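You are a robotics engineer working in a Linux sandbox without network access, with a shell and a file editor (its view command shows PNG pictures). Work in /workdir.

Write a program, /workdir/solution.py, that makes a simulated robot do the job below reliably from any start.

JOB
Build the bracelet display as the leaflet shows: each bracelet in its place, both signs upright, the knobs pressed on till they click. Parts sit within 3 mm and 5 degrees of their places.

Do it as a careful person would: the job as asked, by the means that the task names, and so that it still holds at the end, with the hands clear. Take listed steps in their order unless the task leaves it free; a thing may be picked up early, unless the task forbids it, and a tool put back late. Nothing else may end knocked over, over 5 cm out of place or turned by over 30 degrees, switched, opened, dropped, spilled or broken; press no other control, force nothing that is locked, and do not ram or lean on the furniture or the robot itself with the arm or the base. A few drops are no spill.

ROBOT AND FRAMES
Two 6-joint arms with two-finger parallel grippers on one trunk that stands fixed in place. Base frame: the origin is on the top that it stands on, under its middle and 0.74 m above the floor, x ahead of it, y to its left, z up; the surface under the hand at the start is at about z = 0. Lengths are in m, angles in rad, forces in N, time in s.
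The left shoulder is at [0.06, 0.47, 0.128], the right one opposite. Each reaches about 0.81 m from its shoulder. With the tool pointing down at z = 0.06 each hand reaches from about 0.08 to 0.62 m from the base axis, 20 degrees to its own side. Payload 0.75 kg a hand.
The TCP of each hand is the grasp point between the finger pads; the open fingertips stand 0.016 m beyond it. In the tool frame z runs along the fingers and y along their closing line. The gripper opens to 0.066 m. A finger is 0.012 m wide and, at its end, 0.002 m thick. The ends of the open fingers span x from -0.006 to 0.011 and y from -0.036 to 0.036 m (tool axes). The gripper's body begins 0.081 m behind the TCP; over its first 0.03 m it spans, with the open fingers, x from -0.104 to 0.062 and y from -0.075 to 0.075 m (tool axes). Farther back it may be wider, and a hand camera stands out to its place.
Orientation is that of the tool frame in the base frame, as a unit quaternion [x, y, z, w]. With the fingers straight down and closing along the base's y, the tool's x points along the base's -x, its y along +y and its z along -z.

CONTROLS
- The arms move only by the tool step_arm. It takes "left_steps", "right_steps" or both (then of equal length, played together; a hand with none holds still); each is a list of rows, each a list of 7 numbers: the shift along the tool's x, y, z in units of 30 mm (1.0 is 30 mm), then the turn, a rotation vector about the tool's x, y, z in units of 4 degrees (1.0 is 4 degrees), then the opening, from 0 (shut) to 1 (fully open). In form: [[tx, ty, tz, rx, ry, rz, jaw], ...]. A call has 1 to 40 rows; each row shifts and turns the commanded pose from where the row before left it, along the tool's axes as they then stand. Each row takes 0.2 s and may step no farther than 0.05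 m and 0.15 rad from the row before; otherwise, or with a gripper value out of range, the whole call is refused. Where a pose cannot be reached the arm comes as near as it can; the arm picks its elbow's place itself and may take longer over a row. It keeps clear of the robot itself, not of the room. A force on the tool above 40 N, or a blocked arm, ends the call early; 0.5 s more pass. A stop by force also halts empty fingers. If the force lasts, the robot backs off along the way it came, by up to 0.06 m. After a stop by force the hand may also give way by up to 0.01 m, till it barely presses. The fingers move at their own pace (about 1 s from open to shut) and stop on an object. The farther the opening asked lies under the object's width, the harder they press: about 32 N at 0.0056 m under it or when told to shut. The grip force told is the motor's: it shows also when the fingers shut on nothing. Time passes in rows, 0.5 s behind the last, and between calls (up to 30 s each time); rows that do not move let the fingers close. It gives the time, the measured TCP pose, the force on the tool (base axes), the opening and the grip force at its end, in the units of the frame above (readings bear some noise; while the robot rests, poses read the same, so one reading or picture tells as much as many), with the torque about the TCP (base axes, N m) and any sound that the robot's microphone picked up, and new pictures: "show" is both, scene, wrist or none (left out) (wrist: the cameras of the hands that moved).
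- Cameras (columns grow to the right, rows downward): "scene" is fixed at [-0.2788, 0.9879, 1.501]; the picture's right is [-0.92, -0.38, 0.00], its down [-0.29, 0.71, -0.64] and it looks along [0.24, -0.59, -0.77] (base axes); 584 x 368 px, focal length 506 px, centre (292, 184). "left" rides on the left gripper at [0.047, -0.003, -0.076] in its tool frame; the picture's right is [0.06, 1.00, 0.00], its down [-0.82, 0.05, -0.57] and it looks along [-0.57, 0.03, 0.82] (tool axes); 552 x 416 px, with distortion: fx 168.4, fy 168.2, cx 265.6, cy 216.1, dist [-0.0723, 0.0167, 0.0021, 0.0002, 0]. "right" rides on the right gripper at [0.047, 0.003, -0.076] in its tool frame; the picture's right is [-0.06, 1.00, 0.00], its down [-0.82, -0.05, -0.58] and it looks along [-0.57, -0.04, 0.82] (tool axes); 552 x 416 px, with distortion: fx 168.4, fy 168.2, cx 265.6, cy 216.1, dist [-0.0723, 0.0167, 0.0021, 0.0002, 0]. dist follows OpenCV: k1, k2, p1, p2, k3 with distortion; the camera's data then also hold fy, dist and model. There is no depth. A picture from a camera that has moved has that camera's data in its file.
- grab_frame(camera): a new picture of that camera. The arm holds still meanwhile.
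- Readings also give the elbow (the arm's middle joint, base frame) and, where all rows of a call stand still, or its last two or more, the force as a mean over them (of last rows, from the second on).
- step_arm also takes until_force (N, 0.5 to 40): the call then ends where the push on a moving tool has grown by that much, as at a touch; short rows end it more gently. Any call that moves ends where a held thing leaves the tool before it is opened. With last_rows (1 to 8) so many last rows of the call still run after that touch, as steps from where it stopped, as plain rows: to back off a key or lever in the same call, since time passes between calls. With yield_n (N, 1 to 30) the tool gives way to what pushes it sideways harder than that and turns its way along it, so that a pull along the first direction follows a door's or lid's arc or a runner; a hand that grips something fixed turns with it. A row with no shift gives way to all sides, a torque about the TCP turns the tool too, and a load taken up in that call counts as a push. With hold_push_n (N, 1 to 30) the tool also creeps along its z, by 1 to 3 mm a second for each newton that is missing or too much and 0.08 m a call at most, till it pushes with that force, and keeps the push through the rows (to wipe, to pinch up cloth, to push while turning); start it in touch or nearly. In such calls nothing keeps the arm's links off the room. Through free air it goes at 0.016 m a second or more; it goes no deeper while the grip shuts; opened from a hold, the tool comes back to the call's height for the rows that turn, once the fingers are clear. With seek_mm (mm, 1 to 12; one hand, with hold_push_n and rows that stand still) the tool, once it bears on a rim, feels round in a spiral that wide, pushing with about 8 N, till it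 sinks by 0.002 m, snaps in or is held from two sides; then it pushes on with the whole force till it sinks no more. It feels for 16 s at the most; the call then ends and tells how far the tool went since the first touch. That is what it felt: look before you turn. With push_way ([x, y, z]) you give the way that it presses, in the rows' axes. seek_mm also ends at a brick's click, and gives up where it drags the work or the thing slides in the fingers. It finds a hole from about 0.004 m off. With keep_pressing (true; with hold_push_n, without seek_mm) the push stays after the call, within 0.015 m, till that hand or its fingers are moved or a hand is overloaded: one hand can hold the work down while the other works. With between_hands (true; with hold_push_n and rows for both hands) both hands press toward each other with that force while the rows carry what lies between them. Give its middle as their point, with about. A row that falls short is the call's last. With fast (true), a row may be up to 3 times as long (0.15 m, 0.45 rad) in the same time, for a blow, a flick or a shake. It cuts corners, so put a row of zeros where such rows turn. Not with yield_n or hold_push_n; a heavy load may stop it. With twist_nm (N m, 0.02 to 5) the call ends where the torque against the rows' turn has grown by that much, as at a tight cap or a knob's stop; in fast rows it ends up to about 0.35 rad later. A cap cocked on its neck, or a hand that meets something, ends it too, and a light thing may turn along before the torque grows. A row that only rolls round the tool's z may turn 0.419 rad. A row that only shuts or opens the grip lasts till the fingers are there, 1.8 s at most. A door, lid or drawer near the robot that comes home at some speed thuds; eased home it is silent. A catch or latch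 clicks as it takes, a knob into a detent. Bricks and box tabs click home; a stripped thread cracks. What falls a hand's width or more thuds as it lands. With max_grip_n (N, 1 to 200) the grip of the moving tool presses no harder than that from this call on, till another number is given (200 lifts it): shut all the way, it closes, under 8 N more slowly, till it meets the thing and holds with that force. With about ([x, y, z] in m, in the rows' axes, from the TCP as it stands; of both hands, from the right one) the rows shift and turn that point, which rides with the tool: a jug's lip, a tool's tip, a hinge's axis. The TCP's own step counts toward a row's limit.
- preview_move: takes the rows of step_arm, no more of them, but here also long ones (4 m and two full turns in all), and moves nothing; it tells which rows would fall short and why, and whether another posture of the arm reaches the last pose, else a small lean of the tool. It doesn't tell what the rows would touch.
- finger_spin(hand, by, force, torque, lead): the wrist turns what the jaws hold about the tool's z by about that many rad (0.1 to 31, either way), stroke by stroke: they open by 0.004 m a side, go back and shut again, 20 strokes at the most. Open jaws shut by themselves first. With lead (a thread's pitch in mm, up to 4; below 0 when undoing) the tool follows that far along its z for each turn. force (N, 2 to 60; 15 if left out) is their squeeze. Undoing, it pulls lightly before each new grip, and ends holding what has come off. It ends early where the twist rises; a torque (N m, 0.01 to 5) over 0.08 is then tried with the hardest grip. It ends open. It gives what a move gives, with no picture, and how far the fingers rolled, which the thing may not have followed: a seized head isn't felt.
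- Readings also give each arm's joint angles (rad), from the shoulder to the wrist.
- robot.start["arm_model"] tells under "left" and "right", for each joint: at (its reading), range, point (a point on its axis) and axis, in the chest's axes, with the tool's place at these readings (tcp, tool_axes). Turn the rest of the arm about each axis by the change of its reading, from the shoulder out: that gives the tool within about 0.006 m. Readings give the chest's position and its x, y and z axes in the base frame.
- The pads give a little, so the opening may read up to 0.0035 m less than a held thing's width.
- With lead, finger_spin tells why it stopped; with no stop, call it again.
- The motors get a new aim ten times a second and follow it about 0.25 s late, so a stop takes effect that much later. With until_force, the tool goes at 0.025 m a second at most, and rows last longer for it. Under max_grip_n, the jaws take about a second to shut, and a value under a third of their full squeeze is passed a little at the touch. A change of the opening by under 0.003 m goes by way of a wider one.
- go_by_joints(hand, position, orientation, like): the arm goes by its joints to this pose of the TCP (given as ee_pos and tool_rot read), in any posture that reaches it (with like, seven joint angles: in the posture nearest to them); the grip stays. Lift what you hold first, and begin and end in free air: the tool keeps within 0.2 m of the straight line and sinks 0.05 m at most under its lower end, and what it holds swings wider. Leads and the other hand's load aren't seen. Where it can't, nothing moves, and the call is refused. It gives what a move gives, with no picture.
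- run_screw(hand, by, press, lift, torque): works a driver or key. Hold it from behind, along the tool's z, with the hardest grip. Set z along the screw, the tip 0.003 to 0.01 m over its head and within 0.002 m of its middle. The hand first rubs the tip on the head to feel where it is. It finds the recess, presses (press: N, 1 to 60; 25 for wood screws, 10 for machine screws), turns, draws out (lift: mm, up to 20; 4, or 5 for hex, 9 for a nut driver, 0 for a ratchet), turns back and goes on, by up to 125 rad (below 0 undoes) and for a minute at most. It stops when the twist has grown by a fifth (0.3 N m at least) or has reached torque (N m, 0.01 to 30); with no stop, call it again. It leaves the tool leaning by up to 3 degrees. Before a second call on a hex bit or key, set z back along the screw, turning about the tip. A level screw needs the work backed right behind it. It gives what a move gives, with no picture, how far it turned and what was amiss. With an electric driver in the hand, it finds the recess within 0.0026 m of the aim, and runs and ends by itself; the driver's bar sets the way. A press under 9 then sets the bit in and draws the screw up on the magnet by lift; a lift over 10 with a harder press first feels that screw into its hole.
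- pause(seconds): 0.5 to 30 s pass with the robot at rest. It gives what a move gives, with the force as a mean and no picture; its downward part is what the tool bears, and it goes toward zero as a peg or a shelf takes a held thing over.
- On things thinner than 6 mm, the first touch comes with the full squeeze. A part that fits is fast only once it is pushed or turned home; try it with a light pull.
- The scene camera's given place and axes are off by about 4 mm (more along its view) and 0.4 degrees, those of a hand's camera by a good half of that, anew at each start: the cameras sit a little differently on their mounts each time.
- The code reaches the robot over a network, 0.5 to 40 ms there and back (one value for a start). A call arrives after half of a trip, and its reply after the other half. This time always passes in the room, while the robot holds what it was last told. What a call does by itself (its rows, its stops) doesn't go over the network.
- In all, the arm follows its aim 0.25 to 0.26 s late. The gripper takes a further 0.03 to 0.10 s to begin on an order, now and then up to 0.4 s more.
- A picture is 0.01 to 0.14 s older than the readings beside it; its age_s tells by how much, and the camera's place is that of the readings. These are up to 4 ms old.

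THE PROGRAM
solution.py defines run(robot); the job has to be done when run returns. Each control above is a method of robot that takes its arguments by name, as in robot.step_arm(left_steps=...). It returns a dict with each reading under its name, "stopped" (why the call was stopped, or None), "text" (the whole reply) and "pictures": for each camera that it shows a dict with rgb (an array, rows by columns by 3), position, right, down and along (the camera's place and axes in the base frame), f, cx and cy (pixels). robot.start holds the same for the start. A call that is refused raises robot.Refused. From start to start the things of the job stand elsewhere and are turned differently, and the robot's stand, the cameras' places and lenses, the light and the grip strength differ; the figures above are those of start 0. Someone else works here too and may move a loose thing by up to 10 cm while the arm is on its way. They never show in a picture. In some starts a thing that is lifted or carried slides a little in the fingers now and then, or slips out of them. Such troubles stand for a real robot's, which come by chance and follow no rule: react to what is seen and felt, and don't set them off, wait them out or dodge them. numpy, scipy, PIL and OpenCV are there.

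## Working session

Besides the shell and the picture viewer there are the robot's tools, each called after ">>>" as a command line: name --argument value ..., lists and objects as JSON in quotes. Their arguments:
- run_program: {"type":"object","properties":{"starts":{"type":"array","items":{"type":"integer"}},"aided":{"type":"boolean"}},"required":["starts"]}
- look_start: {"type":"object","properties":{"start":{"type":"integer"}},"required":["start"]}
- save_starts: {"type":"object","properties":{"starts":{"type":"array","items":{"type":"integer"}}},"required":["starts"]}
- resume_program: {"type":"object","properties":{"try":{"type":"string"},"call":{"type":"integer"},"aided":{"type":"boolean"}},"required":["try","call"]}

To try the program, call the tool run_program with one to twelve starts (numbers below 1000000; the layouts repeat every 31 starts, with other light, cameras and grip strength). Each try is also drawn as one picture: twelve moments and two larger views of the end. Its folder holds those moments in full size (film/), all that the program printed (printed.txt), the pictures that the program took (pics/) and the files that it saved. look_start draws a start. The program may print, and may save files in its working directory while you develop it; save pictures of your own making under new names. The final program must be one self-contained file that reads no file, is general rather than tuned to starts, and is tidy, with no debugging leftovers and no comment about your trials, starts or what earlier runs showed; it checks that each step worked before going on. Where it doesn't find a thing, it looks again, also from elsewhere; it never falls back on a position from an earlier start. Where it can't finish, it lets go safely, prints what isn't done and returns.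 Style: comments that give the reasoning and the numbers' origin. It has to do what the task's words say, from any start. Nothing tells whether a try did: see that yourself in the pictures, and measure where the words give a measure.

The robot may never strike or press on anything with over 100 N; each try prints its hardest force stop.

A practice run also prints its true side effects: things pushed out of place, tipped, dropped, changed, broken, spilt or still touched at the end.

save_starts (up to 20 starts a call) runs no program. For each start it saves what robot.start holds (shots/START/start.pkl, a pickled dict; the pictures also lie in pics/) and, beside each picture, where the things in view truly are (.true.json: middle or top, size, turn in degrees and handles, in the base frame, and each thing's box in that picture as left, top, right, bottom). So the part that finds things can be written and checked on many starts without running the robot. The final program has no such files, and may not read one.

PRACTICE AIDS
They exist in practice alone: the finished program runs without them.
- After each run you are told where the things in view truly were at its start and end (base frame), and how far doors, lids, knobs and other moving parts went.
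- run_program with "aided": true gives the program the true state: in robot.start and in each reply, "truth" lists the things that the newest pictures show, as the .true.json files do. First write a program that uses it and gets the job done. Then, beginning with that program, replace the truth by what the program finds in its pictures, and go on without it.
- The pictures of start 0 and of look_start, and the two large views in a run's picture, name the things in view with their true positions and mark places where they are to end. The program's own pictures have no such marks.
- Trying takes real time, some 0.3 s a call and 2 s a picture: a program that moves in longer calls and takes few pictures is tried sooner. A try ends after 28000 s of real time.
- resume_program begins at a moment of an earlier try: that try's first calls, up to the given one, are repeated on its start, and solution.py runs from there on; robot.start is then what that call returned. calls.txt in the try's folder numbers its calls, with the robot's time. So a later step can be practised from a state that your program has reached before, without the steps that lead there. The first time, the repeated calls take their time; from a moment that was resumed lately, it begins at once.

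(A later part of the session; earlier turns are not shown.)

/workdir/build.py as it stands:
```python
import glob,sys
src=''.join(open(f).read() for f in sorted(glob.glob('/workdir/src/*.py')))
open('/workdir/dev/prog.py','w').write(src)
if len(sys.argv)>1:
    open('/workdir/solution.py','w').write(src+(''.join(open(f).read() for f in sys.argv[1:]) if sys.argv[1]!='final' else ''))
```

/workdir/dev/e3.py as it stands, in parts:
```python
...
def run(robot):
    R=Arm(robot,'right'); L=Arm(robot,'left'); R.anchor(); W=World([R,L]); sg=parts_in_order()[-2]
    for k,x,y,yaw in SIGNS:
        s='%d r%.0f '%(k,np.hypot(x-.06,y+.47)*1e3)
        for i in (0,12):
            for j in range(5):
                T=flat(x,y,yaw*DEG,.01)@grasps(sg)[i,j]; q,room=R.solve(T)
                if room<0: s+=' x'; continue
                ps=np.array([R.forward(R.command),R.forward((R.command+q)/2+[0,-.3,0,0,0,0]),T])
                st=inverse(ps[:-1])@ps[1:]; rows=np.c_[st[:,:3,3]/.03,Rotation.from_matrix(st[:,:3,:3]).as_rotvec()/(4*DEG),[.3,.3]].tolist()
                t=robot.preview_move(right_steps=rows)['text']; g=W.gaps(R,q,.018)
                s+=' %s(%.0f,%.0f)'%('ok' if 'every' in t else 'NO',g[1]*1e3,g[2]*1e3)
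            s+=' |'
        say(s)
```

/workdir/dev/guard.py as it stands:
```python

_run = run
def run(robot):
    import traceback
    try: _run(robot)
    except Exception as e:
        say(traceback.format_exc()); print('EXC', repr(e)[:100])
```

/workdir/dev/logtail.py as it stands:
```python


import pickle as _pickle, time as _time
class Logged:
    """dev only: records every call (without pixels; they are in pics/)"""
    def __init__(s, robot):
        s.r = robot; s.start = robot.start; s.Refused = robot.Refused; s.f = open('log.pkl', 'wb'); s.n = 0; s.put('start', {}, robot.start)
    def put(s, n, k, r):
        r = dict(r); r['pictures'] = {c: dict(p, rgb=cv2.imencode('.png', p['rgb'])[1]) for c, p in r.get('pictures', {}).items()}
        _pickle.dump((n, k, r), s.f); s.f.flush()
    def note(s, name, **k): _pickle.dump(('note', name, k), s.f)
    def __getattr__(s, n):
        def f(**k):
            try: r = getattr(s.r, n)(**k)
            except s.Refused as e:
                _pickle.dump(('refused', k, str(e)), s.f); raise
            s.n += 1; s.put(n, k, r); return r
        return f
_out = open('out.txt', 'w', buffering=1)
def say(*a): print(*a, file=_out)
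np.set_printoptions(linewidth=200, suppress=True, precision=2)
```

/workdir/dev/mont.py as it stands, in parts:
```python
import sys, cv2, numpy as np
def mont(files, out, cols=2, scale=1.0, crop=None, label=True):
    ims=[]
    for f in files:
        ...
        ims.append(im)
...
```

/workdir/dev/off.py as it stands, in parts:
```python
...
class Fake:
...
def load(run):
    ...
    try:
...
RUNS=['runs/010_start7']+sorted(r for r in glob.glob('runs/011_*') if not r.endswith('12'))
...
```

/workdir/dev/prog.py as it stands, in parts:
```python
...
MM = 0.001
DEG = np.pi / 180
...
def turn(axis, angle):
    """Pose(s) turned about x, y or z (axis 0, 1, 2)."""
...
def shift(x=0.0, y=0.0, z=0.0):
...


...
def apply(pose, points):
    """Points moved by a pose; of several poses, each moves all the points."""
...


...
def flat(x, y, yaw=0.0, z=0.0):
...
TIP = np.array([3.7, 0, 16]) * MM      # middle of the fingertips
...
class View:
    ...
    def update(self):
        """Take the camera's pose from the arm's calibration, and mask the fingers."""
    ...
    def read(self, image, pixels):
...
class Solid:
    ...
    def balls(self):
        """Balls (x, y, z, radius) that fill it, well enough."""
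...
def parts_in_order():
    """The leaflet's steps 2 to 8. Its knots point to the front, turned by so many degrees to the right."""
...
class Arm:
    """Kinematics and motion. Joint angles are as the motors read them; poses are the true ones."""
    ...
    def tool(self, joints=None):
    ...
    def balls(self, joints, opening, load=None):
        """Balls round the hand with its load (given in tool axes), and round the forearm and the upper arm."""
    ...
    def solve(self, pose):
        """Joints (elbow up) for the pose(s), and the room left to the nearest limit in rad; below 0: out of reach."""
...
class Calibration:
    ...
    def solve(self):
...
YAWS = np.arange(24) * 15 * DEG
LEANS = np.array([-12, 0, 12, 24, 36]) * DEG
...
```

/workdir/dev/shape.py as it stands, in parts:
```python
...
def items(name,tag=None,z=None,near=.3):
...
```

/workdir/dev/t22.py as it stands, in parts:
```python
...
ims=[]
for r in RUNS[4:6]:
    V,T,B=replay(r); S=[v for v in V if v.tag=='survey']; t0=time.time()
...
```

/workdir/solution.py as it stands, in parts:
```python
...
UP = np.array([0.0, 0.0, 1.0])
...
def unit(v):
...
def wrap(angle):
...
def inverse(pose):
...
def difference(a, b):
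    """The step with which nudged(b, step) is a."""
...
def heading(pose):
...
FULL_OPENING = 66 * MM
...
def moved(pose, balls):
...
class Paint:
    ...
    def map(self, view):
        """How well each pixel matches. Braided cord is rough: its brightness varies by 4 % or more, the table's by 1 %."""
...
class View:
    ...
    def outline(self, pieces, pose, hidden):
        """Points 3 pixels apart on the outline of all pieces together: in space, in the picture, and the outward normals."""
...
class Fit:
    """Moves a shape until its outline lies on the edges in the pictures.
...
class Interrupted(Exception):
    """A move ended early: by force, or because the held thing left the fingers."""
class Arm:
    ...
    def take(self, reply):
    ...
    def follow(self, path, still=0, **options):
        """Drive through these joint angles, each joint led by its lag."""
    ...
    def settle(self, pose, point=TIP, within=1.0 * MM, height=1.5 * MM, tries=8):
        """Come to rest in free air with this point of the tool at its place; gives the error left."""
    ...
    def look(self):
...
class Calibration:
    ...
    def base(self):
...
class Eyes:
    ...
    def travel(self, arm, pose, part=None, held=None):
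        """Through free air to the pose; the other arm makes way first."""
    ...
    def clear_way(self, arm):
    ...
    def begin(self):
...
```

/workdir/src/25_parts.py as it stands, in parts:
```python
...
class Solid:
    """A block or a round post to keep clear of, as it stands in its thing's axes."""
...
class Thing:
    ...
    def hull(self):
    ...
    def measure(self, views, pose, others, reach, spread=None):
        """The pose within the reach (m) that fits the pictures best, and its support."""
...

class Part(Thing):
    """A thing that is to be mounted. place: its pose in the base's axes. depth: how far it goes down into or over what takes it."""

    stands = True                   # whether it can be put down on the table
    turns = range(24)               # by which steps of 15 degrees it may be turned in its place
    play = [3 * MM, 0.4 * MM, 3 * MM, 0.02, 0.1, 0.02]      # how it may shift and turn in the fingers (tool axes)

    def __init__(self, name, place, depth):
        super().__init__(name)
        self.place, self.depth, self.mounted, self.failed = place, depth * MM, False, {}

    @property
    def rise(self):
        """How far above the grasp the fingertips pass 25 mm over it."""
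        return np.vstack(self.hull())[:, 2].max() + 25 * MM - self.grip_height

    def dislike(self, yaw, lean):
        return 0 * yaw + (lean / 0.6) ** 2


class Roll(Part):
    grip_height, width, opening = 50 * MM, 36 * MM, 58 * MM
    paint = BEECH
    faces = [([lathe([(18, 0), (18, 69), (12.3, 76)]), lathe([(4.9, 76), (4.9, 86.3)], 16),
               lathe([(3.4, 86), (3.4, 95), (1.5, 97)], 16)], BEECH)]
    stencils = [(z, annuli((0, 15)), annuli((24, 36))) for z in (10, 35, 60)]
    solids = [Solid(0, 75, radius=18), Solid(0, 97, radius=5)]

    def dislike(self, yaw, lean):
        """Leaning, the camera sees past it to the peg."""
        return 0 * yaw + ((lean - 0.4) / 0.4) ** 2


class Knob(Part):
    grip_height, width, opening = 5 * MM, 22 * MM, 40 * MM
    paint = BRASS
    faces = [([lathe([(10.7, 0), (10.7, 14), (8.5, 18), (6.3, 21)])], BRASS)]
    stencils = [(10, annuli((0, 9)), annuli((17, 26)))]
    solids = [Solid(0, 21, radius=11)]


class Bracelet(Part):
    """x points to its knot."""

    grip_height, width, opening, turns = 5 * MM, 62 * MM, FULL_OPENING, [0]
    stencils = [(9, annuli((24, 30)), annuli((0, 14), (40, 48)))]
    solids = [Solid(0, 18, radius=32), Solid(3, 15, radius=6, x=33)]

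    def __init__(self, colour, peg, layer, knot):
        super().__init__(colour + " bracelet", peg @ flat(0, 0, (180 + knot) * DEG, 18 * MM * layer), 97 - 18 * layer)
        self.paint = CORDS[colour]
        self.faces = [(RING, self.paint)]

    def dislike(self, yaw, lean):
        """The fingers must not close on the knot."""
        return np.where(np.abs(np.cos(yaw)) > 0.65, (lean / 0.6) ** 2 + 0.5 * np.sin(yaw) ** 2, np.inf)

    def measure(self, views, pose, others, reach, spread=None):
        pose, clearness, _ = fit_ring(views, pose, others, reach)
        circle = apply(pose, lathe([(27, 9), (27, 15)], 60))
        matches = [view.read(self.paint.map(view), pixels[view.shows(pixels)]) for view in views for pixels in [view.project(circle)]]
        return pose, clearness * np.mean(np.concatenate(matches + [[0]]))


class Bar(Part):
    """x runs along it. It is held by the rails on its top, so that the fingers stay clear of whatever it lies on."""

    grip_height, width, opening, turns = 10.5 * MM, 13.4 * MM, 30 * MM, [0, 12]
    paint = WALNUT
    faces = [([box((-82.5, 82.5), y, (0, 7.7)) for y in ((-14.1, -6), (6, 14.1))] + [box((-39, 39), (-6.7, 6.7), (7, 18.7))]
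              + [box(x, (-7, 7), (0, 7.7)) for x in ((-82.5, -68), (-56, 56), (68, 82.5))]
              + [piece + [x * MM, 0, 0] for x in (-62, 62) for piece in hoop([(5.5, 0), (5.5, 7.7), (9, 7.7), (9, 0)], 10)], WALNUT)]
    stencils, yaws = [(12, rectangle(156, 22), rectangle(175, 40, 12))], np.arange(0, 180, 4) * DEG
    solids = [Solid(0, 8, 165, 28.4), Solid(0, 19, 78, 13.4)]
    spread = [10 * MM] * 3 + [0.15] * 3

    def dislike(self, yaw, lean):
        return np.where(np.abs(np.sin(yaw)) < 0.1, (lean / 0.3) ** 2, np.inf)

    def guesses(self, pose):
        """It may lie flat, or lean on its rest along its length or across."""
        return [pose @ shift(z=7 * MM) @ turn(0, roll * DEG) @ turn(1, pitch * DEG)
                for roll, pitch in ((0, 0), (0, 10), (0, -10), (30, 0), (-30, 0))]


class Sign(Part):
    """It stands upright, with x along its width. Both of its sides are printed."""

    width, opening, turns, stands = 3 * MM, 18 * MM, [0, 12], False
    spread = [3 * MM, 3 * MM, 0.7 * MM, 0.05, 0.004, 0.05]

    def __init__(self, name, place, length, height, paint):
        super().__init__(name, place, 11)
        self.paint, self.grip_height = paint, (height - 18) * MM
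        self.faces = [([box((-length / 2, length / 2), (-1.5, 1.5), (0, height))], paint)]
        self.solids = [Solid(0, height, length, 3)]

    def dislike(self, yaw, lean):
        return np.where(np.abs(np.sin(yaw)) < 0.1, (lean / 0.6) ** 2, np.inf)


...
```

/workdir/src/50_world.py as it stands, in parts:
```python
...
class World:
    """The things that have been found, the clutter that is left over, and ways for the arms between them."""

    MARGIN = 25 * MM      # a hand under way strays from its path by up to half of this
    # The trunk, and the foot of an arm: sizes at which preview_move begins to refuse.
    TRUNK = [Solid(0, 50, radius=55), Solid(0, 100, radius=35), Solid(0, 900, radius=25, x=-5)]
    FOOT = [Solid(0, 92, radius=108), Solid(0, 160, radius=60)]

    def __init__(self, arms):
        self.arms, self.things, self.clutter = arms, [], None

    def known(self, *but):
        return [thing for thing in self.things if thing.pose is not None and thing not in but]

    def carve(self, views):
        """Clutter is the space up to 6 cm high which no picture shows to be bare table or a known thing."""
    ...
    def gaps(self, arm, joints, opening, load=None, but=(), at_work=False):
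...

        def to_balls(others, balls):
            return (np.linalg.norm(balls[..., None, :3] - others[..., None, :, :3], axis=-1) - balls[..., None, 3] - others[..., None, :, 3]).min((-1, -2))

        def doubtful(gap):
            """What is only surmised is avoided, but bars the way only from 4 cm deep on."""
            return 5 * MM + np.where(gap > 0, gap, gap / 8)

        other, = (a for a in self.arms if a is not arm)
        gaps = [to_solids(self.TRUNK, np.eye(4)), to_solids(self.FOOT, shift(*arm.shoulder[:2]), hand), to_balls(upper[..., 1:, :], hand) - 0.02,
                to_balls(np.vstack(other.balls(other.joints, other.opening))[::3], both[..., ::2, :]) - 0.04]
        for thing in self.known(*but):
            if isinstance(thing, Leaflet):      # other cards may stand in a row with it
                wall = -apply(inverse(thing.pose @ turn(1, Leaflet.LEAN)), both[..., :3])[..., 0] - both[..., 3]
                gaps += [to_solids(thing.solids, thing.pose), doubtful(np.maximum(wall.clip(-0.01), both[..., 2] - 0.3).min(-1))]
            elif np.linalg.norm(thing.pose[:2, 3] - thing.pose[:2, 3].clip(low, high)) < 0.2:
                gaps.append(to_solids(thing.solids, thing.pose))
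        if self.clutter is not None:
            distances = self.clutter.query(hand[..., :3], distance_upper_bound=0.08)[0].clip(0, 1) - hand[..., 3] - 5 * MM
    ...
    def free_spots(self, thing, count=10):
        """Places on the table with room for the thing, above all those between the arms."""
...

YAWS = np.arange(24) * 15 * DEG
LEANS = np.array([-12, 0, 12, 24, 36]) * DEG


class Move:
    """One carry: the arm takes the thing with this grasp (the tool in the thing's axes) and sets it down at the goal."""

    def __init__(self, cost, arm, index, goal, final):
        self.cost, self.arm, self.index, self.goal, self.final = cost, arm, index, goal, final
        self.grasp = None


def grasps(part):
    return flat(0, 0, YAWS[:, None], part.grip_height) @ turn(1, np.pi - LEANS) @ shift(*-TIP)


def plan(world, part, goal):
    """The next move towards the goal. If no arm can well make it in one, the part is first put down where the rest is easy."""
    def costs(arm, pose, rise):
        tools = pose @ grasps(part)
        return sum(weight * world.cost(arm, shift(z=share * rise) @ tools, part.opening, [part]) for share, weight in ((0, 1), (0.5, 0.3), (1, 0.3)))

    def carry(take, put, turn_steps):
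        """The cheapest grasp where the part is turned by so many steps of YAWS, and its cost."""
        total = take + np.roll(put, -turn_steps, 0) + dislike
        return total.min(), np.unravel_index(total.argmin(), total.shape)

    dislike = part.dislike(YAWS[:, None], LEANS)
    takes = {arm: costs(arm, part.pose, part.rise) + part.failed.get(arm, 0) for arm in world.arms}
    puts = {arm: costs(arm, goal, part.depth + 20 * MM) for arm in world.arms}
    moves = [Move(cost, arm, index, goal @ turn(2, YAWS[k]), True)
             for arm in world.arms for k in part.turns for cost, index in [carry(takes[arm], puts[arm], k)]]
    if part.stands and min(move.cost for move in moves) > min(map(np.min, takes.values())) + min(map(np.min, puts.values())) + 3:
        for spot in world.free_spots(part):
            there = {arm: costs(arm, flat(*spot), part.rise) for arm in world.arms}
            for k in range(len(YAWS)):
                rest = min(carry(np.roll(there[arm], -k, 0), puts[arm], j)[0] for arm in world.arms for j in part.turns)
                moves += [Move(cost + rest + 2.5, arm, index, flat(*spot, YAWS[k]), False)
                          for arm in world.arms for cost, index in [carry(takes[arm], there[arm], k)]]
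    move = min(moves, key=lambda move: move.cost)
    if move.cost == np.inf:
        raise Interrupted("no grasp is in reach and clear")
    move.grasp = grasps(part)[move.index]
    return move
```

>>> run_program --starts '[3]'

```text
start 3: the program ran to its end; ended at 5 s after 148 calls; force stops 0; side effects: none; picture: runs/013_start3/film.png
truly, at the start (base frame, m): display base middle [0.329, -0.088, 0.022], turned -84.0 degrees; display roll middle [0.222, 0.217, 0.049], turned -112.0 degrees; display roll middle [0.396, -0.26, 0.049], turned -112.0 degrees; purple bracelet middle [0.332, -0.434, 0.009], turned -174.0 degrees; teal bracelet middle [0.078, 0.119, 0.009], turned -17.0 degrees; pink bracelet middle [0.052, -0.219, 0.009], turned -169.0 degrees; yellow bracelet middle [0.422, 0.236, 0.009], turned 167.0 degrees; white bracelet middle [0.184, 0.094, 0.009], turned -127.0 degrees; grey bracelet middle [0.21, -0.285, 0.009], turned 164.0 degrees; top bar middle [0.153, -0.136, 0.022], turned -169.0 degrees; header sign middle [0.24, -0.398, 0.035], turned -66.0 degrees; price sign middle [0.185, -0.423, 0.03], turned -66.0 degrees; brass knob middle [0.1, 0.024, 0.011], turned -13.0 degrees; brass knob middle [0.143, 0.004, 0.011], turned 83.0 degrees; leaflet middle [0.581, -0.116, 0.133], turned -89.0 degrees; bar rest middle [0.164, -0.091, 0.006], turned -92.0 degrees
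truly, at the end (base frame, m): display base middle [0.329, -0.088, 0.022], turned -84.0 degrees; display roll middle [0.222, 0.217, 0.049], turned -112.0 degrees; display roll middle [0.396, -0.26, 0.049], turned -112.0 degrees; purple bracelet middle [0.332, -0.434, 0.009], turned -174.0 degrees; teal bracelet middle [0.078, 0.119, 0.009], turned -17.0 degrees; pink bracelet middle [0.052, -0.219, 0.009], turned -169.0 degrees; yellow bracelet middle [0.422, 0.236, 0.009], turned 167.0 degrees; white bracelet middle [0.184, 0.094, 0.009], turned -127.0 degrees; grey bracelet middle [0.21, -0.285, 0.009], turned 164.0 degrees; top bar middle [0.153, -0.136, 0.022], turned -169.0 degrees; header sign middle [0.24, -0.398, 0.035], turned -66.0 degrees; price sign middle [0.185, -0.423, 0.03], turned -66.0 degrees; brass knob middle [0.1, 0.024, 0.011], turned -13.0 degrees; brass knob middle [0.143, 0.004, 0.011], turned 83.0 degrees; leaflet middle [0.581, -0.116, 0.133], turned -89.0 degrees; bar rest middle [0.164, -0.091, 0.006], turned -92.0 degrees
```

```bash
cd /workdir; cat runs/013*/out.txt
```

```text
0 r148  NO(-48,-47) ok(-33,-26) ok(-4,1) x x | ok(34,49) ok(20,28) ok(3,6) NO(-17,-16) NO(-31,-29) |
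1 r181  x x x x x | ok(53,81) ok(34,58) ok(15,34) ok(-2,9) NO(-21,-9) |
2 r179  NO(16,31) ok(30,43) ok(41,52) ok(50,58) ok(58,66) | ok(47,77) ok(36,57) ok(24,37) NO(12,20) NO(1,7) |
3 r134  NO(-13,1) NO(-15,-2) NO(-16,-2) NO(-15,1) NO(-16,9) | NO(-15,-2) NO(-16,-2) NO(-15,-1) NO(-13,6) NO(-11,18) |
4 r193  ok(33,51) ok(38,54) ok(42,60) ok(45,70) ok(47,81) | ok(43,63) ok(40,56) ok(35,52) ok(27,52) ok(19,52) |
5 r177  ok(3,4) ok(14,18) ok(32,34) ok(55,47) ok(62,59) | ok(53,80) ok(36,62) ok(18,44) ok(-1,23) NO(-21,5) |
6 r134  NO(-20,-13) NO(-12,8) NO(-3,18) NO(6,22) NO(14,32) | NO(6,36) NO(-3,15) NO(-12,-7) NO(-25,-25) NO(-37,-36) |
7 r165  NO(6,19) ok(19,25) ok(29,37) ok(38,44) ok(47,56) | ok(37,69) ok(24,47) NO(12,26) NO(-0,6) NO(-13,-8) |
11 r147  NO(-7,-0) NO(1,19) NO(9,31) NO(18,34) ok(26,43) | NO(17,47) NO(7,26) NO(-2,6) NO(-12,-12) NO(-23,-22) |
12 r183  ok(15,36) ok(35,43) ok(46,54) ok(55,61) ok(64,68) | ok(53,84) ok(41,63) ok(28,42) NO(14,24) NO(4,11) |
13 r161  NO(7,23) NO(9,23) NO(11,28) NO(14,36) NO(17,47) | NO(12,29) NO(10,24) NO(8,23) NO(6,23) NO(5,27) |
15 r156  NO(-1,7) NO(8,23) NO(15,41) ok(23,48) ok(30,53) | NO(21,46) NO(12,28) NO(3,12) NO(-6,-0) NO(-16,-6) |
16 r198  ok(34,53) ok(42,59) ok(48,69) ok(53,81) ok(58,91) | ok(49,72) ok(43,62) ok(36,54) ok(27,50) ok(16,50) |
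25 r168  NO(9,18) ok(21,25) ok(33,38) ok(42,46) ok(51,57) | ok(40,73) ok(28,51) NO(15,30) NO(1,10) NO(-13,-5) |
27 r134  NO(-19,-11) NO(-15,-3) NO(-10,10) NO(-5,26) NO(1,38) | NO(-5,15) NO(-10,1) NO(-15,-9) NO(-19,-12) NO(-21,-12) |
28 r141  x x x x x | ok(30,41) ok(18,18) ok(-8,-5) NO(-32,-31) x |
```

```bash
cd /workdir; cat > dev/t24.py <<'E'
from off import *
import re
from scipy.optimize import minimize
out=pickle.load(open('runs/012_start0/prev.pkl','rb'))[:300]; A=Arm(Fake(load(RUNS[0])[0][2]),'right')
q=[o[0] for o in out]; bad=['row 2' in o[1] for o in out]
SIGNS=eval(open('dev/e3.py').readline()[6:]); sg=parts_in_order()[-2]
for (k,x,y,yaw),line in zip(SIGNS,open('runs/013_start3/out.txt')):
    w=[a for a in line.split()[2:] if a!='|']
    for (i,j),a in zip(itertools.product((0,12),range(5)),w):
        if a!='x': q.append(A.solve(flat(x,y,yaw*DEG,.01)@flat(0,0,YAWS[i],.022)@turn(1,np.pi-LEANS[j])@shift(*-TIP))[0]); bad.append(a[0]=='N')
q=np.array(q); bad=np.array(bad); T=A.tool(q); hand,fore,up=A.balls(q,.04)
# features: distance of candidate hand points to candidate body points
s=A.shoulder; el=fore[:,-1,:3]
body={f'axis{z}':np.tile([s[0],s[1],z*MM],(len(q),1)) for z in(0,40,80,128)}; body.update({f'up{t}':s+t*(el-s) for t in(.2,.4,.6,.8)})
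F={}
for x in(-100,-70,-35,0,35,50):
  for y in(0,40,70):
    for z in(0,-50,-85,-100,-125,-160,-200):
      P=apply(T,np.array([[x,y,z],[x,-y,z]])*MM)
      for n,b in body.items(): F[x,y,z,n]=np.linalg.norm(P-b[:,None],axis=-1).min(1)
left=bad.copy(); fp=np.zeros(len(q),bool)
for it in range(7):
    best=None
    for k,d in F.items():
        o=np.argsort(d); gain=np.cumsum(np.where(left[o],1,np.where(~bad[o]&~fp[o],-1.5,0))); i=gain.argmax()
        if best is None or gain[i]>best[0]: best=gain[i],k,d[o[i]]
    m=F[best[1]]<=best[2]; left&=~m; fp|=m&~bad; print(best[1],round(best[2]*1e3),'left',left.sum(),'fp',fp.sum(),'of',bad.sum())
E
python3 dev/t24.py
```

```text
(0, 40, -50, 'axis40') 150 left 7 fp 10 of 155
(-100, 0, -100, 'up0.4') 101 left 4 fp 10 of 155
(0, 0, -85, 'axis0') 180 left 2 fp 10 of 155
(-100, 70, -200, 'up0.8') 143 left 1 fp 10 of 155
(-35, 70, 0, 'axis0') 102 left 0 fp 10 of 155
(-100, 0, 0, 'axis0') 47 left 0 fp 10 of 155
(-100, 0, 0, 'axis0') 47 left 0 fp 10 of 155
```

```bash
cd /workdir; sed -i 's/R.anchor(); W=World/R.anchor(); R.grip(.018); W=World/; s/for k,x,y,yaw in SIGNS:/for k,x,y,yaw in [s for s in SIGNS if s[0] in (3,6,13,27,11,0)]:/; s/for i in (0,12):/for i in (0,12,6,18):/; s/s+=. %s(%.0f,%.0f).%(.ok. if .every. in t else .NO.,g\[1\]\*1e3,g\[2\]\*1e3)/s+=" %s%.0f"%("ok" if "every" in t else "NO",np.linalg.norm(apply(T,np.array([[0,.04,-.05],[0,-.04,-.05]]))-[.06,-.47,.04],axis=1).min()*1e3)/' dev/e3.py;  python3 build.py dev/logtail.py dev/e3.py dev/guard.py
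```

```text
(no output)
```

>>> run_program --starts '[5]'

```text
start 5: the program ran to its end; ended at 5 s after 109 calls; force stops 0; side effects: none; picture: runs/014_start5/film.png
truly, at the start (base frame, m): display base middle [0.299, -0.08, 0.022], turned -92.0 degrees; display roll middle [0.491, 0.248, 0.049], turned 133.0 degrees; display roll middle [0.416, -0.113, 0.049], turned 60.0 degrees; purple bracelet middle [0.031, -0.245, 0.009], turned 112.0 degrees; teal bracelet middle [0.162, -0.195, 0.009], turned -133.0 degrees; pink bracelet middle [0.35, -0.329, 0.009], turned -142.0 degrees; yellow bracelet middle [0.386, 0.15, 0.009], turned 24.0 degrees; white bracelet middle [0.137, 0.075, 0.009], turned 112.0 degrees; grey bracelet middle [0.382, -0.463, 0.009], turned -118.0 degrees; top bar middle [0.111, 0.211, 0.01], turned 41.0 degrees; header sign middle [0.233, -0.344, 0.035], turned -99.0 degrees; price sign middle [0.174, -0.335, 0.03], turned -99.0 degrees; brass knob middle [0.081, -0.01, 0.011], turned -74.0 degrees; brass knob middle [0.409, -0.045, 0.011], turned 46.0 degrees; hand crank middle [0.354, 0.32, 0.031], turned -180.0 degrees; leaflet middle [0.58, -0.066, 0.133], turned -92.0 degrees
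truly, at the end (base frame, m): display base middle [0.299, -0.08, 0.022], turned -92.0 degrees; display roll middle [0.491, 0.248, 0.049], turned 133.0 degrees; display roll middle [0.416, -0.113, 0.049], turned 60.0 degrees; purple bracelet middle [0.031, -0.245, 0.009], turned 112.0 degrees; teal bracelet middle [0.162, -0.195, 0.009], turned -133.0 degrees; pink bracelet middle [0.35, -0.329, 0.009], turned -142.0 degrees; yellow bracelet middle [0.386, 0.15, 0.009], turned 24.0 degrees; white bracelet middle [0.137, 0.075, 0.009], turned 112.0 degrees; grey bracelet middle [0.382, -0.463, 0.009], turned -118.0 degrees; top bar middle [0.111, 0.211, 0.01], turned 41.0 degrees; header sign middle [0.233, -0.344, 0.035], turned -99.0 degrees; price sign middle [0.174, -0.335, 0.03], turned -99.0 degrees; brass knob middle [0.081, -0.01, 0.011], turned -74.0 degrees; brass knob middle [0.409, -0.045, 0.011], turned 46.0 degrees; hand crank middle [0.354, 0.32, 0.031], turned -180.0 degrees; leaflet middle [0.58, -0.066, 0.133], turned -92.0 degrees
```

```bash
cd /workdir; cat runs/014*/out.txt
```

```text
0 r148  NO137 ok151 ok163 x x | ok170 ok158 ok145 NO131 NO117 | ok130 ok126 NO121 ok117 ok113 | NO119 NO123 ok128 ok132 ok136 |
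3 r134  NO112 NO110 NO110 NO109 NO108 | NO109 NO110 NO111 NO112 NO113 | ok164 ok152 NO140 NO126 x | x x x x x |
6 r134  NO109 NO120 NO130 ok140 ok148 | ok136 NO126 NO115 NO104 NO93 | NO137 NO127 NO116 NO105 NO93 | NO110 NO122 NO132 NO142 ok150 |
11 r147  NO121 NO131 ok141 ok150 ok159 | ok146 NO137 NO126 NO116 NO105 | ok150 NO140 NO129 NO117 NO105 | NO123 NO134 ok145 ok155 ok164 |
13 r161  ok132 ok134 ok136 ok138 ok141 | ok137 ok135 ok133 ok131 ok130 | ok187 ok174 ok161 NO148 NO134 | NO154 x x x x |
27 r134  NO107 NO112 NO118 NO124 NO129 | NO121 NO116 NO110 NO104 NO98 | ok153 NO142 NO129 NO115 NO102 | NO122 NO135 NO147 ok158 x |
```

```bash
cd /workdir; python3 - <<'E'
s=open('dev/t24.py').read()
s=s.replace("q=np.array(q); bad=","""op=[.066]*len(q)
for (k,x,y,yaw),line in zip([s for s in SIGNS if s[0] in (3,6,13,27,11,0)],open('runs/014_start5/out.txt')):
    w=[a for a in line.split()[2:] if a!='|']
    for (i,j),a in zip(itertools.product((0,12,6,18),range(5)),w):
        if a!='x': q.append(A.solve(flat(x,y,yaw*DEG,.01)@flat(0,0,YAWS[i],.022)@turn(1,np.pi-LEANS[j])@shift(*-TIP))[0]); bad.append(a[0]=='N'); op.append(.018)
op=np.array(op); q=np.array(q); bad=""")
s=s[:s.index('# features')]+'''
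s=A.shoulder; el=fore[:,-1,:3]; rng=np.random.default_rng(1)
def gap(p):
    c=np.array([s[0],s[1],p[0]]); loc=np.einsum('nji,nj->ni',T[:,:3,:3],c-T[:,:3,3])
    f=np.linalg.norm(np.c_[loc[:,0]-p[1],np.abs(loc[:,1])-op/2-p[2],loc[:,2]-p[3]],axis=1)-p[4]
    b=np.linalg.norm(loc-[p[5],0,p[6]],axis=1)-p[7]
    h=np.linalg.norm(apply(T,np.array([-.095,0,-.11]))[:,None]-up[:,1:,:3],axis=-1).min(1)-p[8]
    return np.minimum(np.minimum(f,b),h)
def loss(p):
    g=gap(p)*1e3; return np.where(bad,2*np.logaddexp(0,g),np.logaddexp(0,-g)).sum()
best=min((minimize(loss,np.array([40,0,7,-50,150,0,-85,175,100])*MM+rng.normal(0,.008,9),method='Powell') for _ in range(6)),key=lambda r:r.fun)
g=gap(best.x); print(best.x*1e3,best.fun,'missed',g[bad&(g>0)]*1e3,'fp',g[~bad&(g<0)]*1e3)
'''
open('dev/t24.py','w').write(s)
E
python3 dev/t24.py
```

```text
[   34.59    -0.84     4.     -37.74   148.17   -10.99  -108.32   179.4  -4088.14] 125.83868039336292 missed [0.94 7.96 0.14 2.05 0.33 5.11 1.74 2.11 3.4 ] fp [ -1.27  -5.4   -0.14 -12.06  -1.51  -0.3   -6.13  -4.7   -0.52  -2.66  -0.18  -0.36  -1.47  -0.31  -1.71  -7.76 -10.56  -1.12  -0.96  -1.52  -2.86]
```

```bash
cd /workdir
python3 - <<'E'
s=open('src/50_world.py').read()
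s=s.replace('''    # The trunk, and the foot of an arm: sizes at which preview_move begins to refuse.
''','')
s=s.replace("    FOOT = [Solid(0, 92, radius=108), Solid(0, 160, radius=60)]\n","    FOOT = [Solid(0, 30, radius=105), Solid(0, 160, radius=50)]      # of an arm\n")
s=s.replace('''to_balls(upper[..., 1:, :], hand) - 0.02,
''','''to_balls(upper[..., 1:, :], hand),
                to_balls(np.array([[*arm.shoulder[:2], 35 * MM, 0]]), guard),
''')
s=s.replace('''        other, = (a for a in self.arms if a is not arm)
''','''        # The robot keeps these balls off a point of the arm's foot: there preview_move begins to refuse.
        guard = moved(arm.tool(joints), np.array([(0, side * (opening / MM / 2 + 4), -38, 151) for side in (-1, 1)] + [(-11, 0, -108, 182)]) * MM)
        other, = (a for a in self.arms if a is not arm)
''')
s=s[:s.index('class Move:')]+'''class Move:
    """One carry: the arm takes the part with this grip, at this yaw and lean, and sets it down at the goal."""

    def __init__(self, cost, arm, grip, index, goal, final):
        self.cost, self.arm, self.grip, self.index, self.goal, self.final = cost, arm, grip, index, goal, final

    @property
    def grasp(self):
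        return self.grip.grasps[self.index]


def plan(world, part, goal):
    """The next move towards the goal. If no arm can well make it in one, the part is first put down where the rest is easy."""
    hands = list(itertools.product(world.arms, part.grips))

    def costs(pose, rise=None):
        return {(arm, grip): sum(weight * world.cost(arm, shift(z=share * (rise or part.rise(grip))) @ pose @ grip.grasps, grip.opening, [part])
                                 for share, weight in ((0, 1), (0.5, 0.3), (1, 0.3))) + grip.dislike / 2 for arm, grip in hands}

    def carry(take, put, turn_steps):
        """The cheapest grasp where the part is turned by so many steps of YAWS: its cost and its index."""
        total = take + np.roll(put, -turn_steps, 0)
        return total.min(), np.unravel_index(total.argmin(), total.shape)

    takes, puts = costs(part.pose), costs(goal, part.depth + 20 * MM)
    for hand, index in part.failed:
        takes[hand][index] += 3
    moves = [Move(cost, *hand, index, goal @ turn(2, YAWS[k]), True)
             for hand in hands for k in part.turns for cost, index in [carry(takes[hand], puts[hand], k)]]
    if part.stands and min(move.cost for move in moves) > min(map(np.min, takes.values())) + min(map(np.min, puts.values())) + 3:
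        for spot in world.free_spots(part):
            there = costs(flat(*spot))
            for k in range(len(YAWS)):
                rest = min(carry(np.roll(there[hand], -k, 0), puts[hand], j)[0] for hand in hands for j in part.turns)
                moves += [Move(cost + rest + 2.5, *hand, index, flat(*spot, YAWS[k]), False)
                          for hand in hands for cost, index in [carry(takes[hand], there[hand], k)]]
    move = min(moves, key=lambda move: move.cost)
    if move.cost == np.inf:
        raise Interrupted("no grasp is in reach and clear")
    return move
'''
# the dislike belongs to the part's own axes: add it outside the rolled maps
s=s.replace(" + grip.dislike / 2 for arm, grip in hands}"," for arm, grip in hands}")
s=s.replace('''    def carry(take, put, turn_steps):''','''    def carry(hand, take, put, turn_steps):''').replace("total = take + np.roll(put, -turn_steps, 0)","total = take + np.roll(put, -turn_steps, 0) + hand[1].dislike")
s=s.replace("carry(takes[hand]","carry(hand, takes[hand]").replace("carry(np.roll(there","carry(hand, np.roll(there")
s=s.replace('''YAWS = np.arange(24) * 15 * DEG
LEANS = np.array([-12, 0, 12, 24, 36]) * DEG


''','')
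open('src/50_world.py','w').write(s)

s=open('src/25_parts.py').read()
s=s.replace('''class Part(Thing):''','''YAWS = np.arange(24) * 15 * DEG
LEANS = np.array([-12, 0, 12, 24, 36]) * DEG


class Grip:
    """A way to hold a part (mm), at each of the YAWS and LEANS: the height of the fingertips, the width between them, and
    how far they open. within: how far the hand's yaw may be from the given one, or its opposite. lean: the best, and the scale."""

    def __init__(self, height, width, opening, yaw=0, within=90, lean=(0, 35), extra=0.0):
        self.height, self.width, self.opening = height * MM, width * MM, opening * MM
        self.grasps = flat(0, 0, YAWS[:, None], self.height) @ turn(1, np.pi - LEANS) @ shift(*-TIP)
        askew = np.abs(wrap(2 * (YAWS[:, None] - yaw * DEG))) / 2 / DEG
        self.dislike = np.where(askew < within + 1, extra + ((LEANS / DEG - lean[0]) / lean[1]) ** 2, np.inf)


class Part(Thing):''')
s=s.replace("self.failed = place, depth * MM, False, {}","self.failed = place, depth * MM, False, []")
a=s.index('    @property\n    def rise'); b=s.index('class Roll(')
s=s[:a]+'''    def rise(self, grip):
        """How far above the grasp the fingertips pass 25 mm over it."""
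        return np.vstack(self.hull())[:, 2].max() + 25 * MM - grip.height


'''+s[b:]
import re
s=re.sub(r'\n    def dislike\(self, yaw, lean\):\n(        .*\n)+','',s)
s=s.replace("    grip_height, width, opening = 50 * MM, 36 * MM, 58 * MM\n","    grips = [Grip(50, 36, 58, lean=(24, 24))]      # leaning, the camera sees past it to the peg\n")
s=s.replace("    grip_height, width, opening = 5 * MM, 22 * MM, 40 * MM\n","    grips = [Grip(5, 22, 40)]\n")
s=s.replace("    grip_height, width, opening, turns = 5 * MM, 62 * MM, FULL_OPENING, [0]\n","    grips, turns = [Grip(5, 62, 66, within=45)], [0]      # from outside, and not on the knot\n")
s=s.replace("    grip_height, width, opening, turns = 10.5 * MM, 13.4 * MM, 30 * MM, [0, 12]\n","    grips, turns = [Grip(10.5, 13.4, 30, within=0, lean=(0, 17))], [0, 12]\n")
s=s.replace("    width, opening, turns, stands = 3 * MM, 18 * MM, [0, 12], False\n","    turns, stands = [0, 12], False\n")
s=s.replace("        self.paint, self.grip_height = paint, (height - 18) * MM\n","""        self.paint = paint
        self.grips = [Grip(height - 18, 3, 18, within=0)] + [Grip(height - 20, length, length + 14, 90, 0)] * (length < 53)
""")
open('src/25_parts.py','w').write(s)
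E
cat > src/70_job.py <<'E'


# ------------------------------------------------------------------ the job

class Job(Eyes):

    def close_look(self, part, move):
        """Measure the part from above the grasp. False if it isn't as the plan took it to be."""
        arm, grip = move.arm, move.grip
        hover = shift(z=part.rise(grip)) @ part.pose @ move.grasp
        views = []
        for aside in [45 * MM, 0] if isinstance(part, Bar) else [0]:      # a second angle shows how the bar is rolled
            pose = max((hover @ shift(0, side * aside, -aside / 2) for side in (-1, 1)), key=lambda pose: -self.world.cost(arm, pose[None], grip.opening)[0])
            self.travel(arm, pose)
            views.append(arm.look())
        pose, support = part.measure(views, part.pose, [other for other in self.world.known(part) if other is not self.holder], 12 * MM)
        change = difference(pose, part.pose)
        say(' look', part.name, '%.2f' % support, change * 1e3)
        dev('look', part, pose, views[-1])
        if support < part.enough:
            part.pose = None
            return False
        part.pose = pose
        return np.linalg.norm(change[:3]) < 15 * MM and np.linalg.norm(change[3:]) < 12 * DEG

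    def pick(self, part, move):
        arm, grip = move.arm, move.grip
        tool = part.pose @ move.grasp
        rise = part.rise(grip)
        if isinstance(part, Bracelet):      # the open fingers barely pass it: they go down behind it and then slide round it
            back = shift(*(-22 * MM * unit(np.cross(tool[:3, 1], UP))))
            arm.follow(arm.line(shift(z=rise - 20 * MM) @ back @ tool))
            arm.follow(arm.line(back @ tool, 8 * MM))
            e = arm.settle(back @ tool)
            arm.follow(arm.line(tool, 4 * MM))
        else:
            e = arm.settle(shift(z=rise - 20 * MM) @ tool)
            arm.follow(arm.line(tool, 8 * MM))
        e2 = arm.settle(tool)
        held = inverse(arm.tool()) @ part.pose
        arm.grip(0)
        w = arm.opening
        arm.follow(arm.line(shift(z=rise) @ tool, 8 * MM))
        say(' pick', e * 1e3, e2 * 1e3, 'w %.1f %.1f' % (w * 1e3, arm.opening * 1e3))
        if abs(arm.opening - grip.width) > 5 * MM or arm.opening < 1 * MM:
            raise Interrupted("the grip is not as wide as the part")
        held[1, 3] = 0
        return held

    def see_held(self, part, held, view):
        if isinstance(part, Bracelet):
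            pose, support = part.measure([view], view.tool @ held, (), 6 * MM)
        else:
            fit = Fit(part.faces, view.tool @ held, [view], part.play, 12, view.tool @ shift(*TIP))
            pose, support = fit.pose, fit.support
        say(' held %.2f' % support, difference(inverse(view.tool) @ pose, held) * 1e3)
        dev('held', part, pose, view)
        return inverse(view.tool) @ pose if support > 0.4 else held

    def see_base(self, view, others):
        pose, support = self.base.measure([view], self.base.pose, others, 8 * MM, [3 * MM, 3 * MM, 0.3 * MM, 0.002, 0.002, 0.02])
        say(' base %.2f' % support, difference(pose, self.base.pose) * 1e3)
        dev('base', self.base, pose, view)
        if support > 0.5:
            self.base.pose = flat(*pose[:2, 3], heading(pose))
            for part in self.parts:
                if part.mounted:
                    part.pose = self.base.pose @ part.place

    def put(self, part, move, held):
        arm, grip = move.arm, move.grip
        depth = part.depth if move.final else 0
        place = inverse(self.base.pose) @ move.goal
        self.travel(arm, shift(z=depth + 20 * MM) @ move.goal @ inverse(held), part, held)
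        view = arm.look()
        held = self.see_held(part, held, view)
        part.pose = view.tool @ held
        if move.final:
            self.see_base(view, self.world.known(self.base))
        goal = self.base.pose @ place if move.final else move.goal
        tool, point = goal @ inverse(held), held[:3, 3]

        def error():
            return (apply(arm.tool(), point) - goal[:3, 3]) * 1e3
        e = arm.settle(shift(z=depth + 4 * MM) @ tool, point, 0.7 * MM)
        say(' above', e * 1e3)
        if depth:
            arm.follow(arm.line(shift(z=depth - 7 * MM) @ tool, 3 * MM))
            say(' entered', error() - [0, 0, depth * 1e3 - 7])
        if isinstance(part, Bracelet):
            arm.follow(arm.line(shift(z=3 * MM) @ tool, 8 * MM))
            say(' near', error())
            arm.settle(shift(z=3 * MM) @ tool, point)
        arm.follow(arm.line(shift(z=-1 * MM) @ tool, 5 * MM))
        say(' down', error(), arm.reply['text'].split('sound')[1][:60] if 'sound' in arm.reply['text'] else '')
        if isinstance(part, Knob) and move.final:
            for z in (4, 7, 10, 13, 16):
                arm.follow(arm.line(shift(z=-z * MM) @ tool, 5 * MM))
                say(' press', z, error(), arm.reply['text'].split('sound')[1][:60] if 'sound' in arm.reply['text'] else '')
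                if 'click' in arm.reply['text']:
                    break
            arm.follow(arm.line(tool, 5 * MM))
        arm.grip(grip.opening)
        part.pose, part.mounted = goal, move.final
        if move.final:
            part.place = place
        back = np.eye(4)
        if isinstance(part, Bracelet):
            back = shift(*(-15 * MM * unit(np.cross(tool[:3, 1], UP))))
            arm.follow(arm.line(shift(z=5 * MM) @ back @ tool, 5 * MM))
        arm.follow(arm.line(shift(z=max(part.rise(grip), depth + 10 * MM)) @ back @ tool, 10 * MM), still=1)
        view = arm.look()
        pose, support = part.measure([view], goal, (), 5 * MM)
        say(' after %.2f' % support, difference(pose, goal) * 1e3)
        dev('after', part, pose, view)
        if not move.final and support > part.enough:
            part.pose = pose

    def mount(self, part):
        for attempt in range(5):
            if part.pose is None:
                say('lost', part.name)
                return
            move = plan(self.world, part, self.base.pose @ part.place)
            say(part.name, move.arm.side, 'yaw %.0f lean %.0f' % (YAWS[move.index[0]] / DEG, LEANS[move.index[1]] / DEG), 'cost %.1f' % move.cost, move.final)
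            self.clear_way(move.arm)
            move.arm.grip(move.grip.opening)
            if self.close_look(part, move):
                self.put(part, move, self.pick(part, move))
            if part.mounted:
                return

    def share_out(self):
        """Of two parts that are alike, the one farther left goes to the place farther left."""
        for a, b in itertools.combinations(self.parts, 2):
            if a.name == b.name and a.pose is not None and b.pose is not None:
                if (a.pose[1, 3] > b.pose[1, 3]) != ((self.base.pose @ a.place)[1, 3] > (self.base.pose @ b.place)[1, 3]):
                    a.pose, b.pose = b.pose, a.pose


def run(robot):
    job = Job(robot)
    job.begin()
    job.share_out()
    for part in job.parts:
        job.mount(part)
E
cat > dev/main.py <<'E'

# dev harness: checkpoints, truth comparison, overlays
RESUME = None
STOP = 99
import os
_st = {}
def dev(what, thing, pose, view):
    rb = _st['rb']; k = _st['k'] = _st.get('k', 0) + 1
    im = cv2.resize(view.rgb[..., ::-1].copy(), None, fx=2, fy=2, interpolation=cv2.INTER_CUBIC)
    for pieces, _ in thing.faces:
        for p in view.outline(pieces, pose, view.hidden)[1]: cv2.circle(im, tuple(np.rint((p * 2 + .5) * 16).astype(int)), 12, (0, 255, 0), -1, cv2.LINE_AA, 4)
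    cv2.imwrite('o%03d_%s_%s.jpg' % (k, what, thing.name.split()[0]), im)
    rb.note('dev', what=what, thing=thing.name, pose=pose, k=k, base=_st['job'].base.pose, offsets=view.arm.offsets, mount=view.arm.mount)
    t = rb.truth
    b = [x for x in t if x['name'] == 'display base']
    if b: _st['b'] = b[0]
    ts = [x for x in t if x['name'] == thing.name]
    if ts and 'b' in _st and what != 'base':
        b = _st['b']; M = _st['job'].base.pose @ inverse(flat(b['centre'][0], b['centre'][1], (b['yaw'] + 90) * DEG))
        h = np.vstack(thing.hull()); c = apply(pose, (h.min(0) + h.max(0)) / 2)
        x = min(ts, key=lambda x: np.linalg.norm(apply(M, np.array(x['centre'])) - c))
        say('    truth-mine', (apply(M, np.array(x['centre'])) - c) * 1e3, 'yaw %.0f' % (wrap(heading(M) + x['yaw'] * DEG - heading(pose)) / DEG), 'tilt', x['tilt'], 'z', x['foot_top_z'])
def checkpoint(job, rb, n):
    keep = job.robot; job.robot = None
    for a in job.arms: a.robot = None; a.reply = None
    ev = job.calibration.evidence; job.calibration.evidence = []
    import sys, types
    with open('ck%02d.pkl' % n, 'wb') as f:
        p = _pickle.Pickler(f); names = {id(v): k for k, v in globals().items() if isinstance(v, type) and v.__module__ == __name__}
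        p.persistent_id = lambda o: names.get(id(o)); p.dump(job)
    job.robot = keep; job.calibration.evidence = ev
    for a in job.arms: a.robot = keep
    say('CHECKPOINT', n, 'call', rb.n + _st.get('n0', 0), 't', rb.t, 'cpu %.0f' % _time.process_time())
def run(robot):
    rb = _st['rb'] = Logged(robot); first = 0
    if RESUME:
        path, first, _st['n0'] = RESUME
        u = _pickle.Unpickler(open('%s/ck%02d.pkl' % (path, first), 'rb')); u.persistent_load = lambda k: globals()[k]; job = u.load(); job.robot = rb
        for a in job.arms: a.robot = rb; a.take(robot.start)
        fresh = parts_in_order()
        for p, q in zip(job.parts, fresh):
            if not p.mounted: p.__dict__.update({k: v for k, v in q.__dict__.items() if k != 'pose'})
        _st['job'] = job
    else:
        job = _st['job'] = Job(rb); job.begin(); job.share_out()
        say([(t.name.split()[0], None if t.pose is None else (t.pose[:2, 3] * 1e3).round().tolist()) for t in job.world.things])
    for n, part in list(enumerate(job.parts))[first:STOP]:
        checkpoint(job, rb, n)
        job.mount(part)
    checkpoint(job, rb, min(STOP, 13))
E
python3 - <<'E'
s=open('dev/logtail.py').read()
s=s.replace("s.n = 0; s.put","s.n = 0; s.truth = []; s.put").replace("        r = dict(r); r['pictures']","        s.t = r.get('t'); t = r.get('truth'); s.truth = (t['things'] if isinstance(t, dict) else t) if t else s.truth\n        r = dict(r); r['pictures']")
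open('dev/logtail.py','w').write(s)
E
cat > mk.sh <<'E'
#!/bin/bash
# mk.sh [STOP [rundir checkpoint]] : dev build
cd /workdir
echo "STOP = ${1:-99}" > dev/conf.py
if [ -n "$2" ]; then c=$(grep "^CHECKPOINT $3 " $2/out.txt | head -1 | cut -d' ' -f4); echo "RESUME = ('/workdir/$2', $3, $c)" >> dev/conf.py; echo call $c; fi
python3 build.py dev/logtail.py dev/main.py dev/conf.py dev/guard.py && python3 -c "import ast;ast.parse(open('solution.py').read())"
E
chmod +x mk.sh; ./mk.sh 4; sed -i 's/^for r in RUNS\[4:6\]:/for r in RUNS[3:6]:/' dev/t22.py; python3 dev/t22.py
```

```text
start22 | disp l24:0.0 | disp r24:0.0 | purp r24:1.7 | teal r24:1.7 | pink r12:0.3 | yell l-12:5.5 r0:0.2 | whit l-12:0.3 | grey r0:0.1 | top  l36:6.0 | bras l-12:0.3 | bras r24:4.4 | pric r-12:0.1 | head r0:0.0 19s 7s
start27 | disp r24:0.0 | disp l24:0.0 | purp r24:1.7 | teal l24:1.7 | pink r0:0.2 | yell l36:6.3 | whit l24:0.7 | grey r-12:0.9 | top  r0:0.0 | bras r0:0.1 | bras l0:0.1 | pric no grasp is in reach and clear | head r0:0.0 17s 4s
_start3 | disp l24:0.0 | disp r24:0.0 | purp r24:1.7 | teal r24:1.7 | pink r0:0.2 | yell l0:2.8 r0:0.3 | whit r0:0.2 | grey r0:0.1 | top  r0:0.0 | bras r-12:0.1 | bras r0:0.0 | pric r-12:2.8 | head r0:0.0 15s 6s
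```

```bash
cd /workdir; ./mk.sh 13
```

```text
(no output)
```

>>> run_program --starts '[3]' --aided true

```text
start 3: the program ran to its end; ended at 195 s after 124 calls; force stops 0; side effects: ds purple is still touched; picture: runs/015_start3/film.png
truly, at the start (base frame, m): display base middle [0.329, -0.088, 0.022], turned -84.0 degrees; display roll middle [0.222, 0.217, 0.049], turned -112.0 degrees; display roll middle [0.396, -0.26, 0.049], turned -112.0 degrees; purple bracelet middle [0.332, -0.434, 0.009], turned -174.0 degrees; teal bracelet middle [0.078, 0.119, 0.009], turned -17.0 degrees; pink bracelet middle [0.052, -0.219, 0.009], turned -169.0 degrees; yellow bracelet middle [0.422, 0.236, 0.009], turned 167.0 degrees; white bracelet middle [0.184, 0.094, 0.009], turned -127.0 degrees; grey bracelet middle [0.21, -0.285, 0.009], turned 164.0 degrees; top bar middle [0.153, -0.136, 0.022], turned -169.0 degrees; header sign middle [0.24, -0.398, 0.035], turned -66.0 degrees; price sign middle [0.185, -0.423, 0.03], turned -66.0 degrees; brass knob middle [0.1, 0.024, 0.011], turned -13.0 degrees; brass knob middle [0.143, 0.004, 0.011], turned 83.0 degrees; leaflet middle [0.581, -0.116, 0.133], turned -89.0 degrees; bar rest middle [0.164, -0.091, 0.006], turned -92.0 degrees
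truly, at the end (base frame, m): display base middle [0.326, -0.091, 0.022], turned -83.0 degrees; display roll middle [0.329, -0.03, 0.072], turned -112.0 degrees; display roll middle [0.348, -0.151, 0.071], turned -95.0 degrees; purple bracelet middle [0.318, -0.054, 0.119], turned -84.0 degrees; teal bracelet middle [0.078, 0.119, 0.009], turned -17.0 degrees; pink bracelet middle [0.052, -0.219, 0.009], turned -169.0 degrees; yellow bracelet middle [0.422, 0.236, 0.009], turned 167.0 degrees; white bracelet middle [0.184, 0.094, 0.009], turned -127.0 degrees; grey bracelet middle [0.21, -0.285, 0.009], turned 164.0 degrees; top bar middle [0.153, -0.136, 0.022], turned -169.0 degrees; header sign middle [0.24, -0.398, 0.035], turned -66.0 degrees; price sign middle [0.185, -0.423, 0.03], turned -66.0 degrees; brass knob middle [0.1, 0.024, 0.011], turned -13.0 degrees; brass knob middle [0.143, 0.004, 0.011], turned 83.0 degrees; bar rest middle [0.164, -0.091, 0.006], turned -92.0 degrees; cord hook middle [0.34, 0.475, 0.029], turned -90.0 degrees
EXC Interrupted('a pose is out of reach')
```

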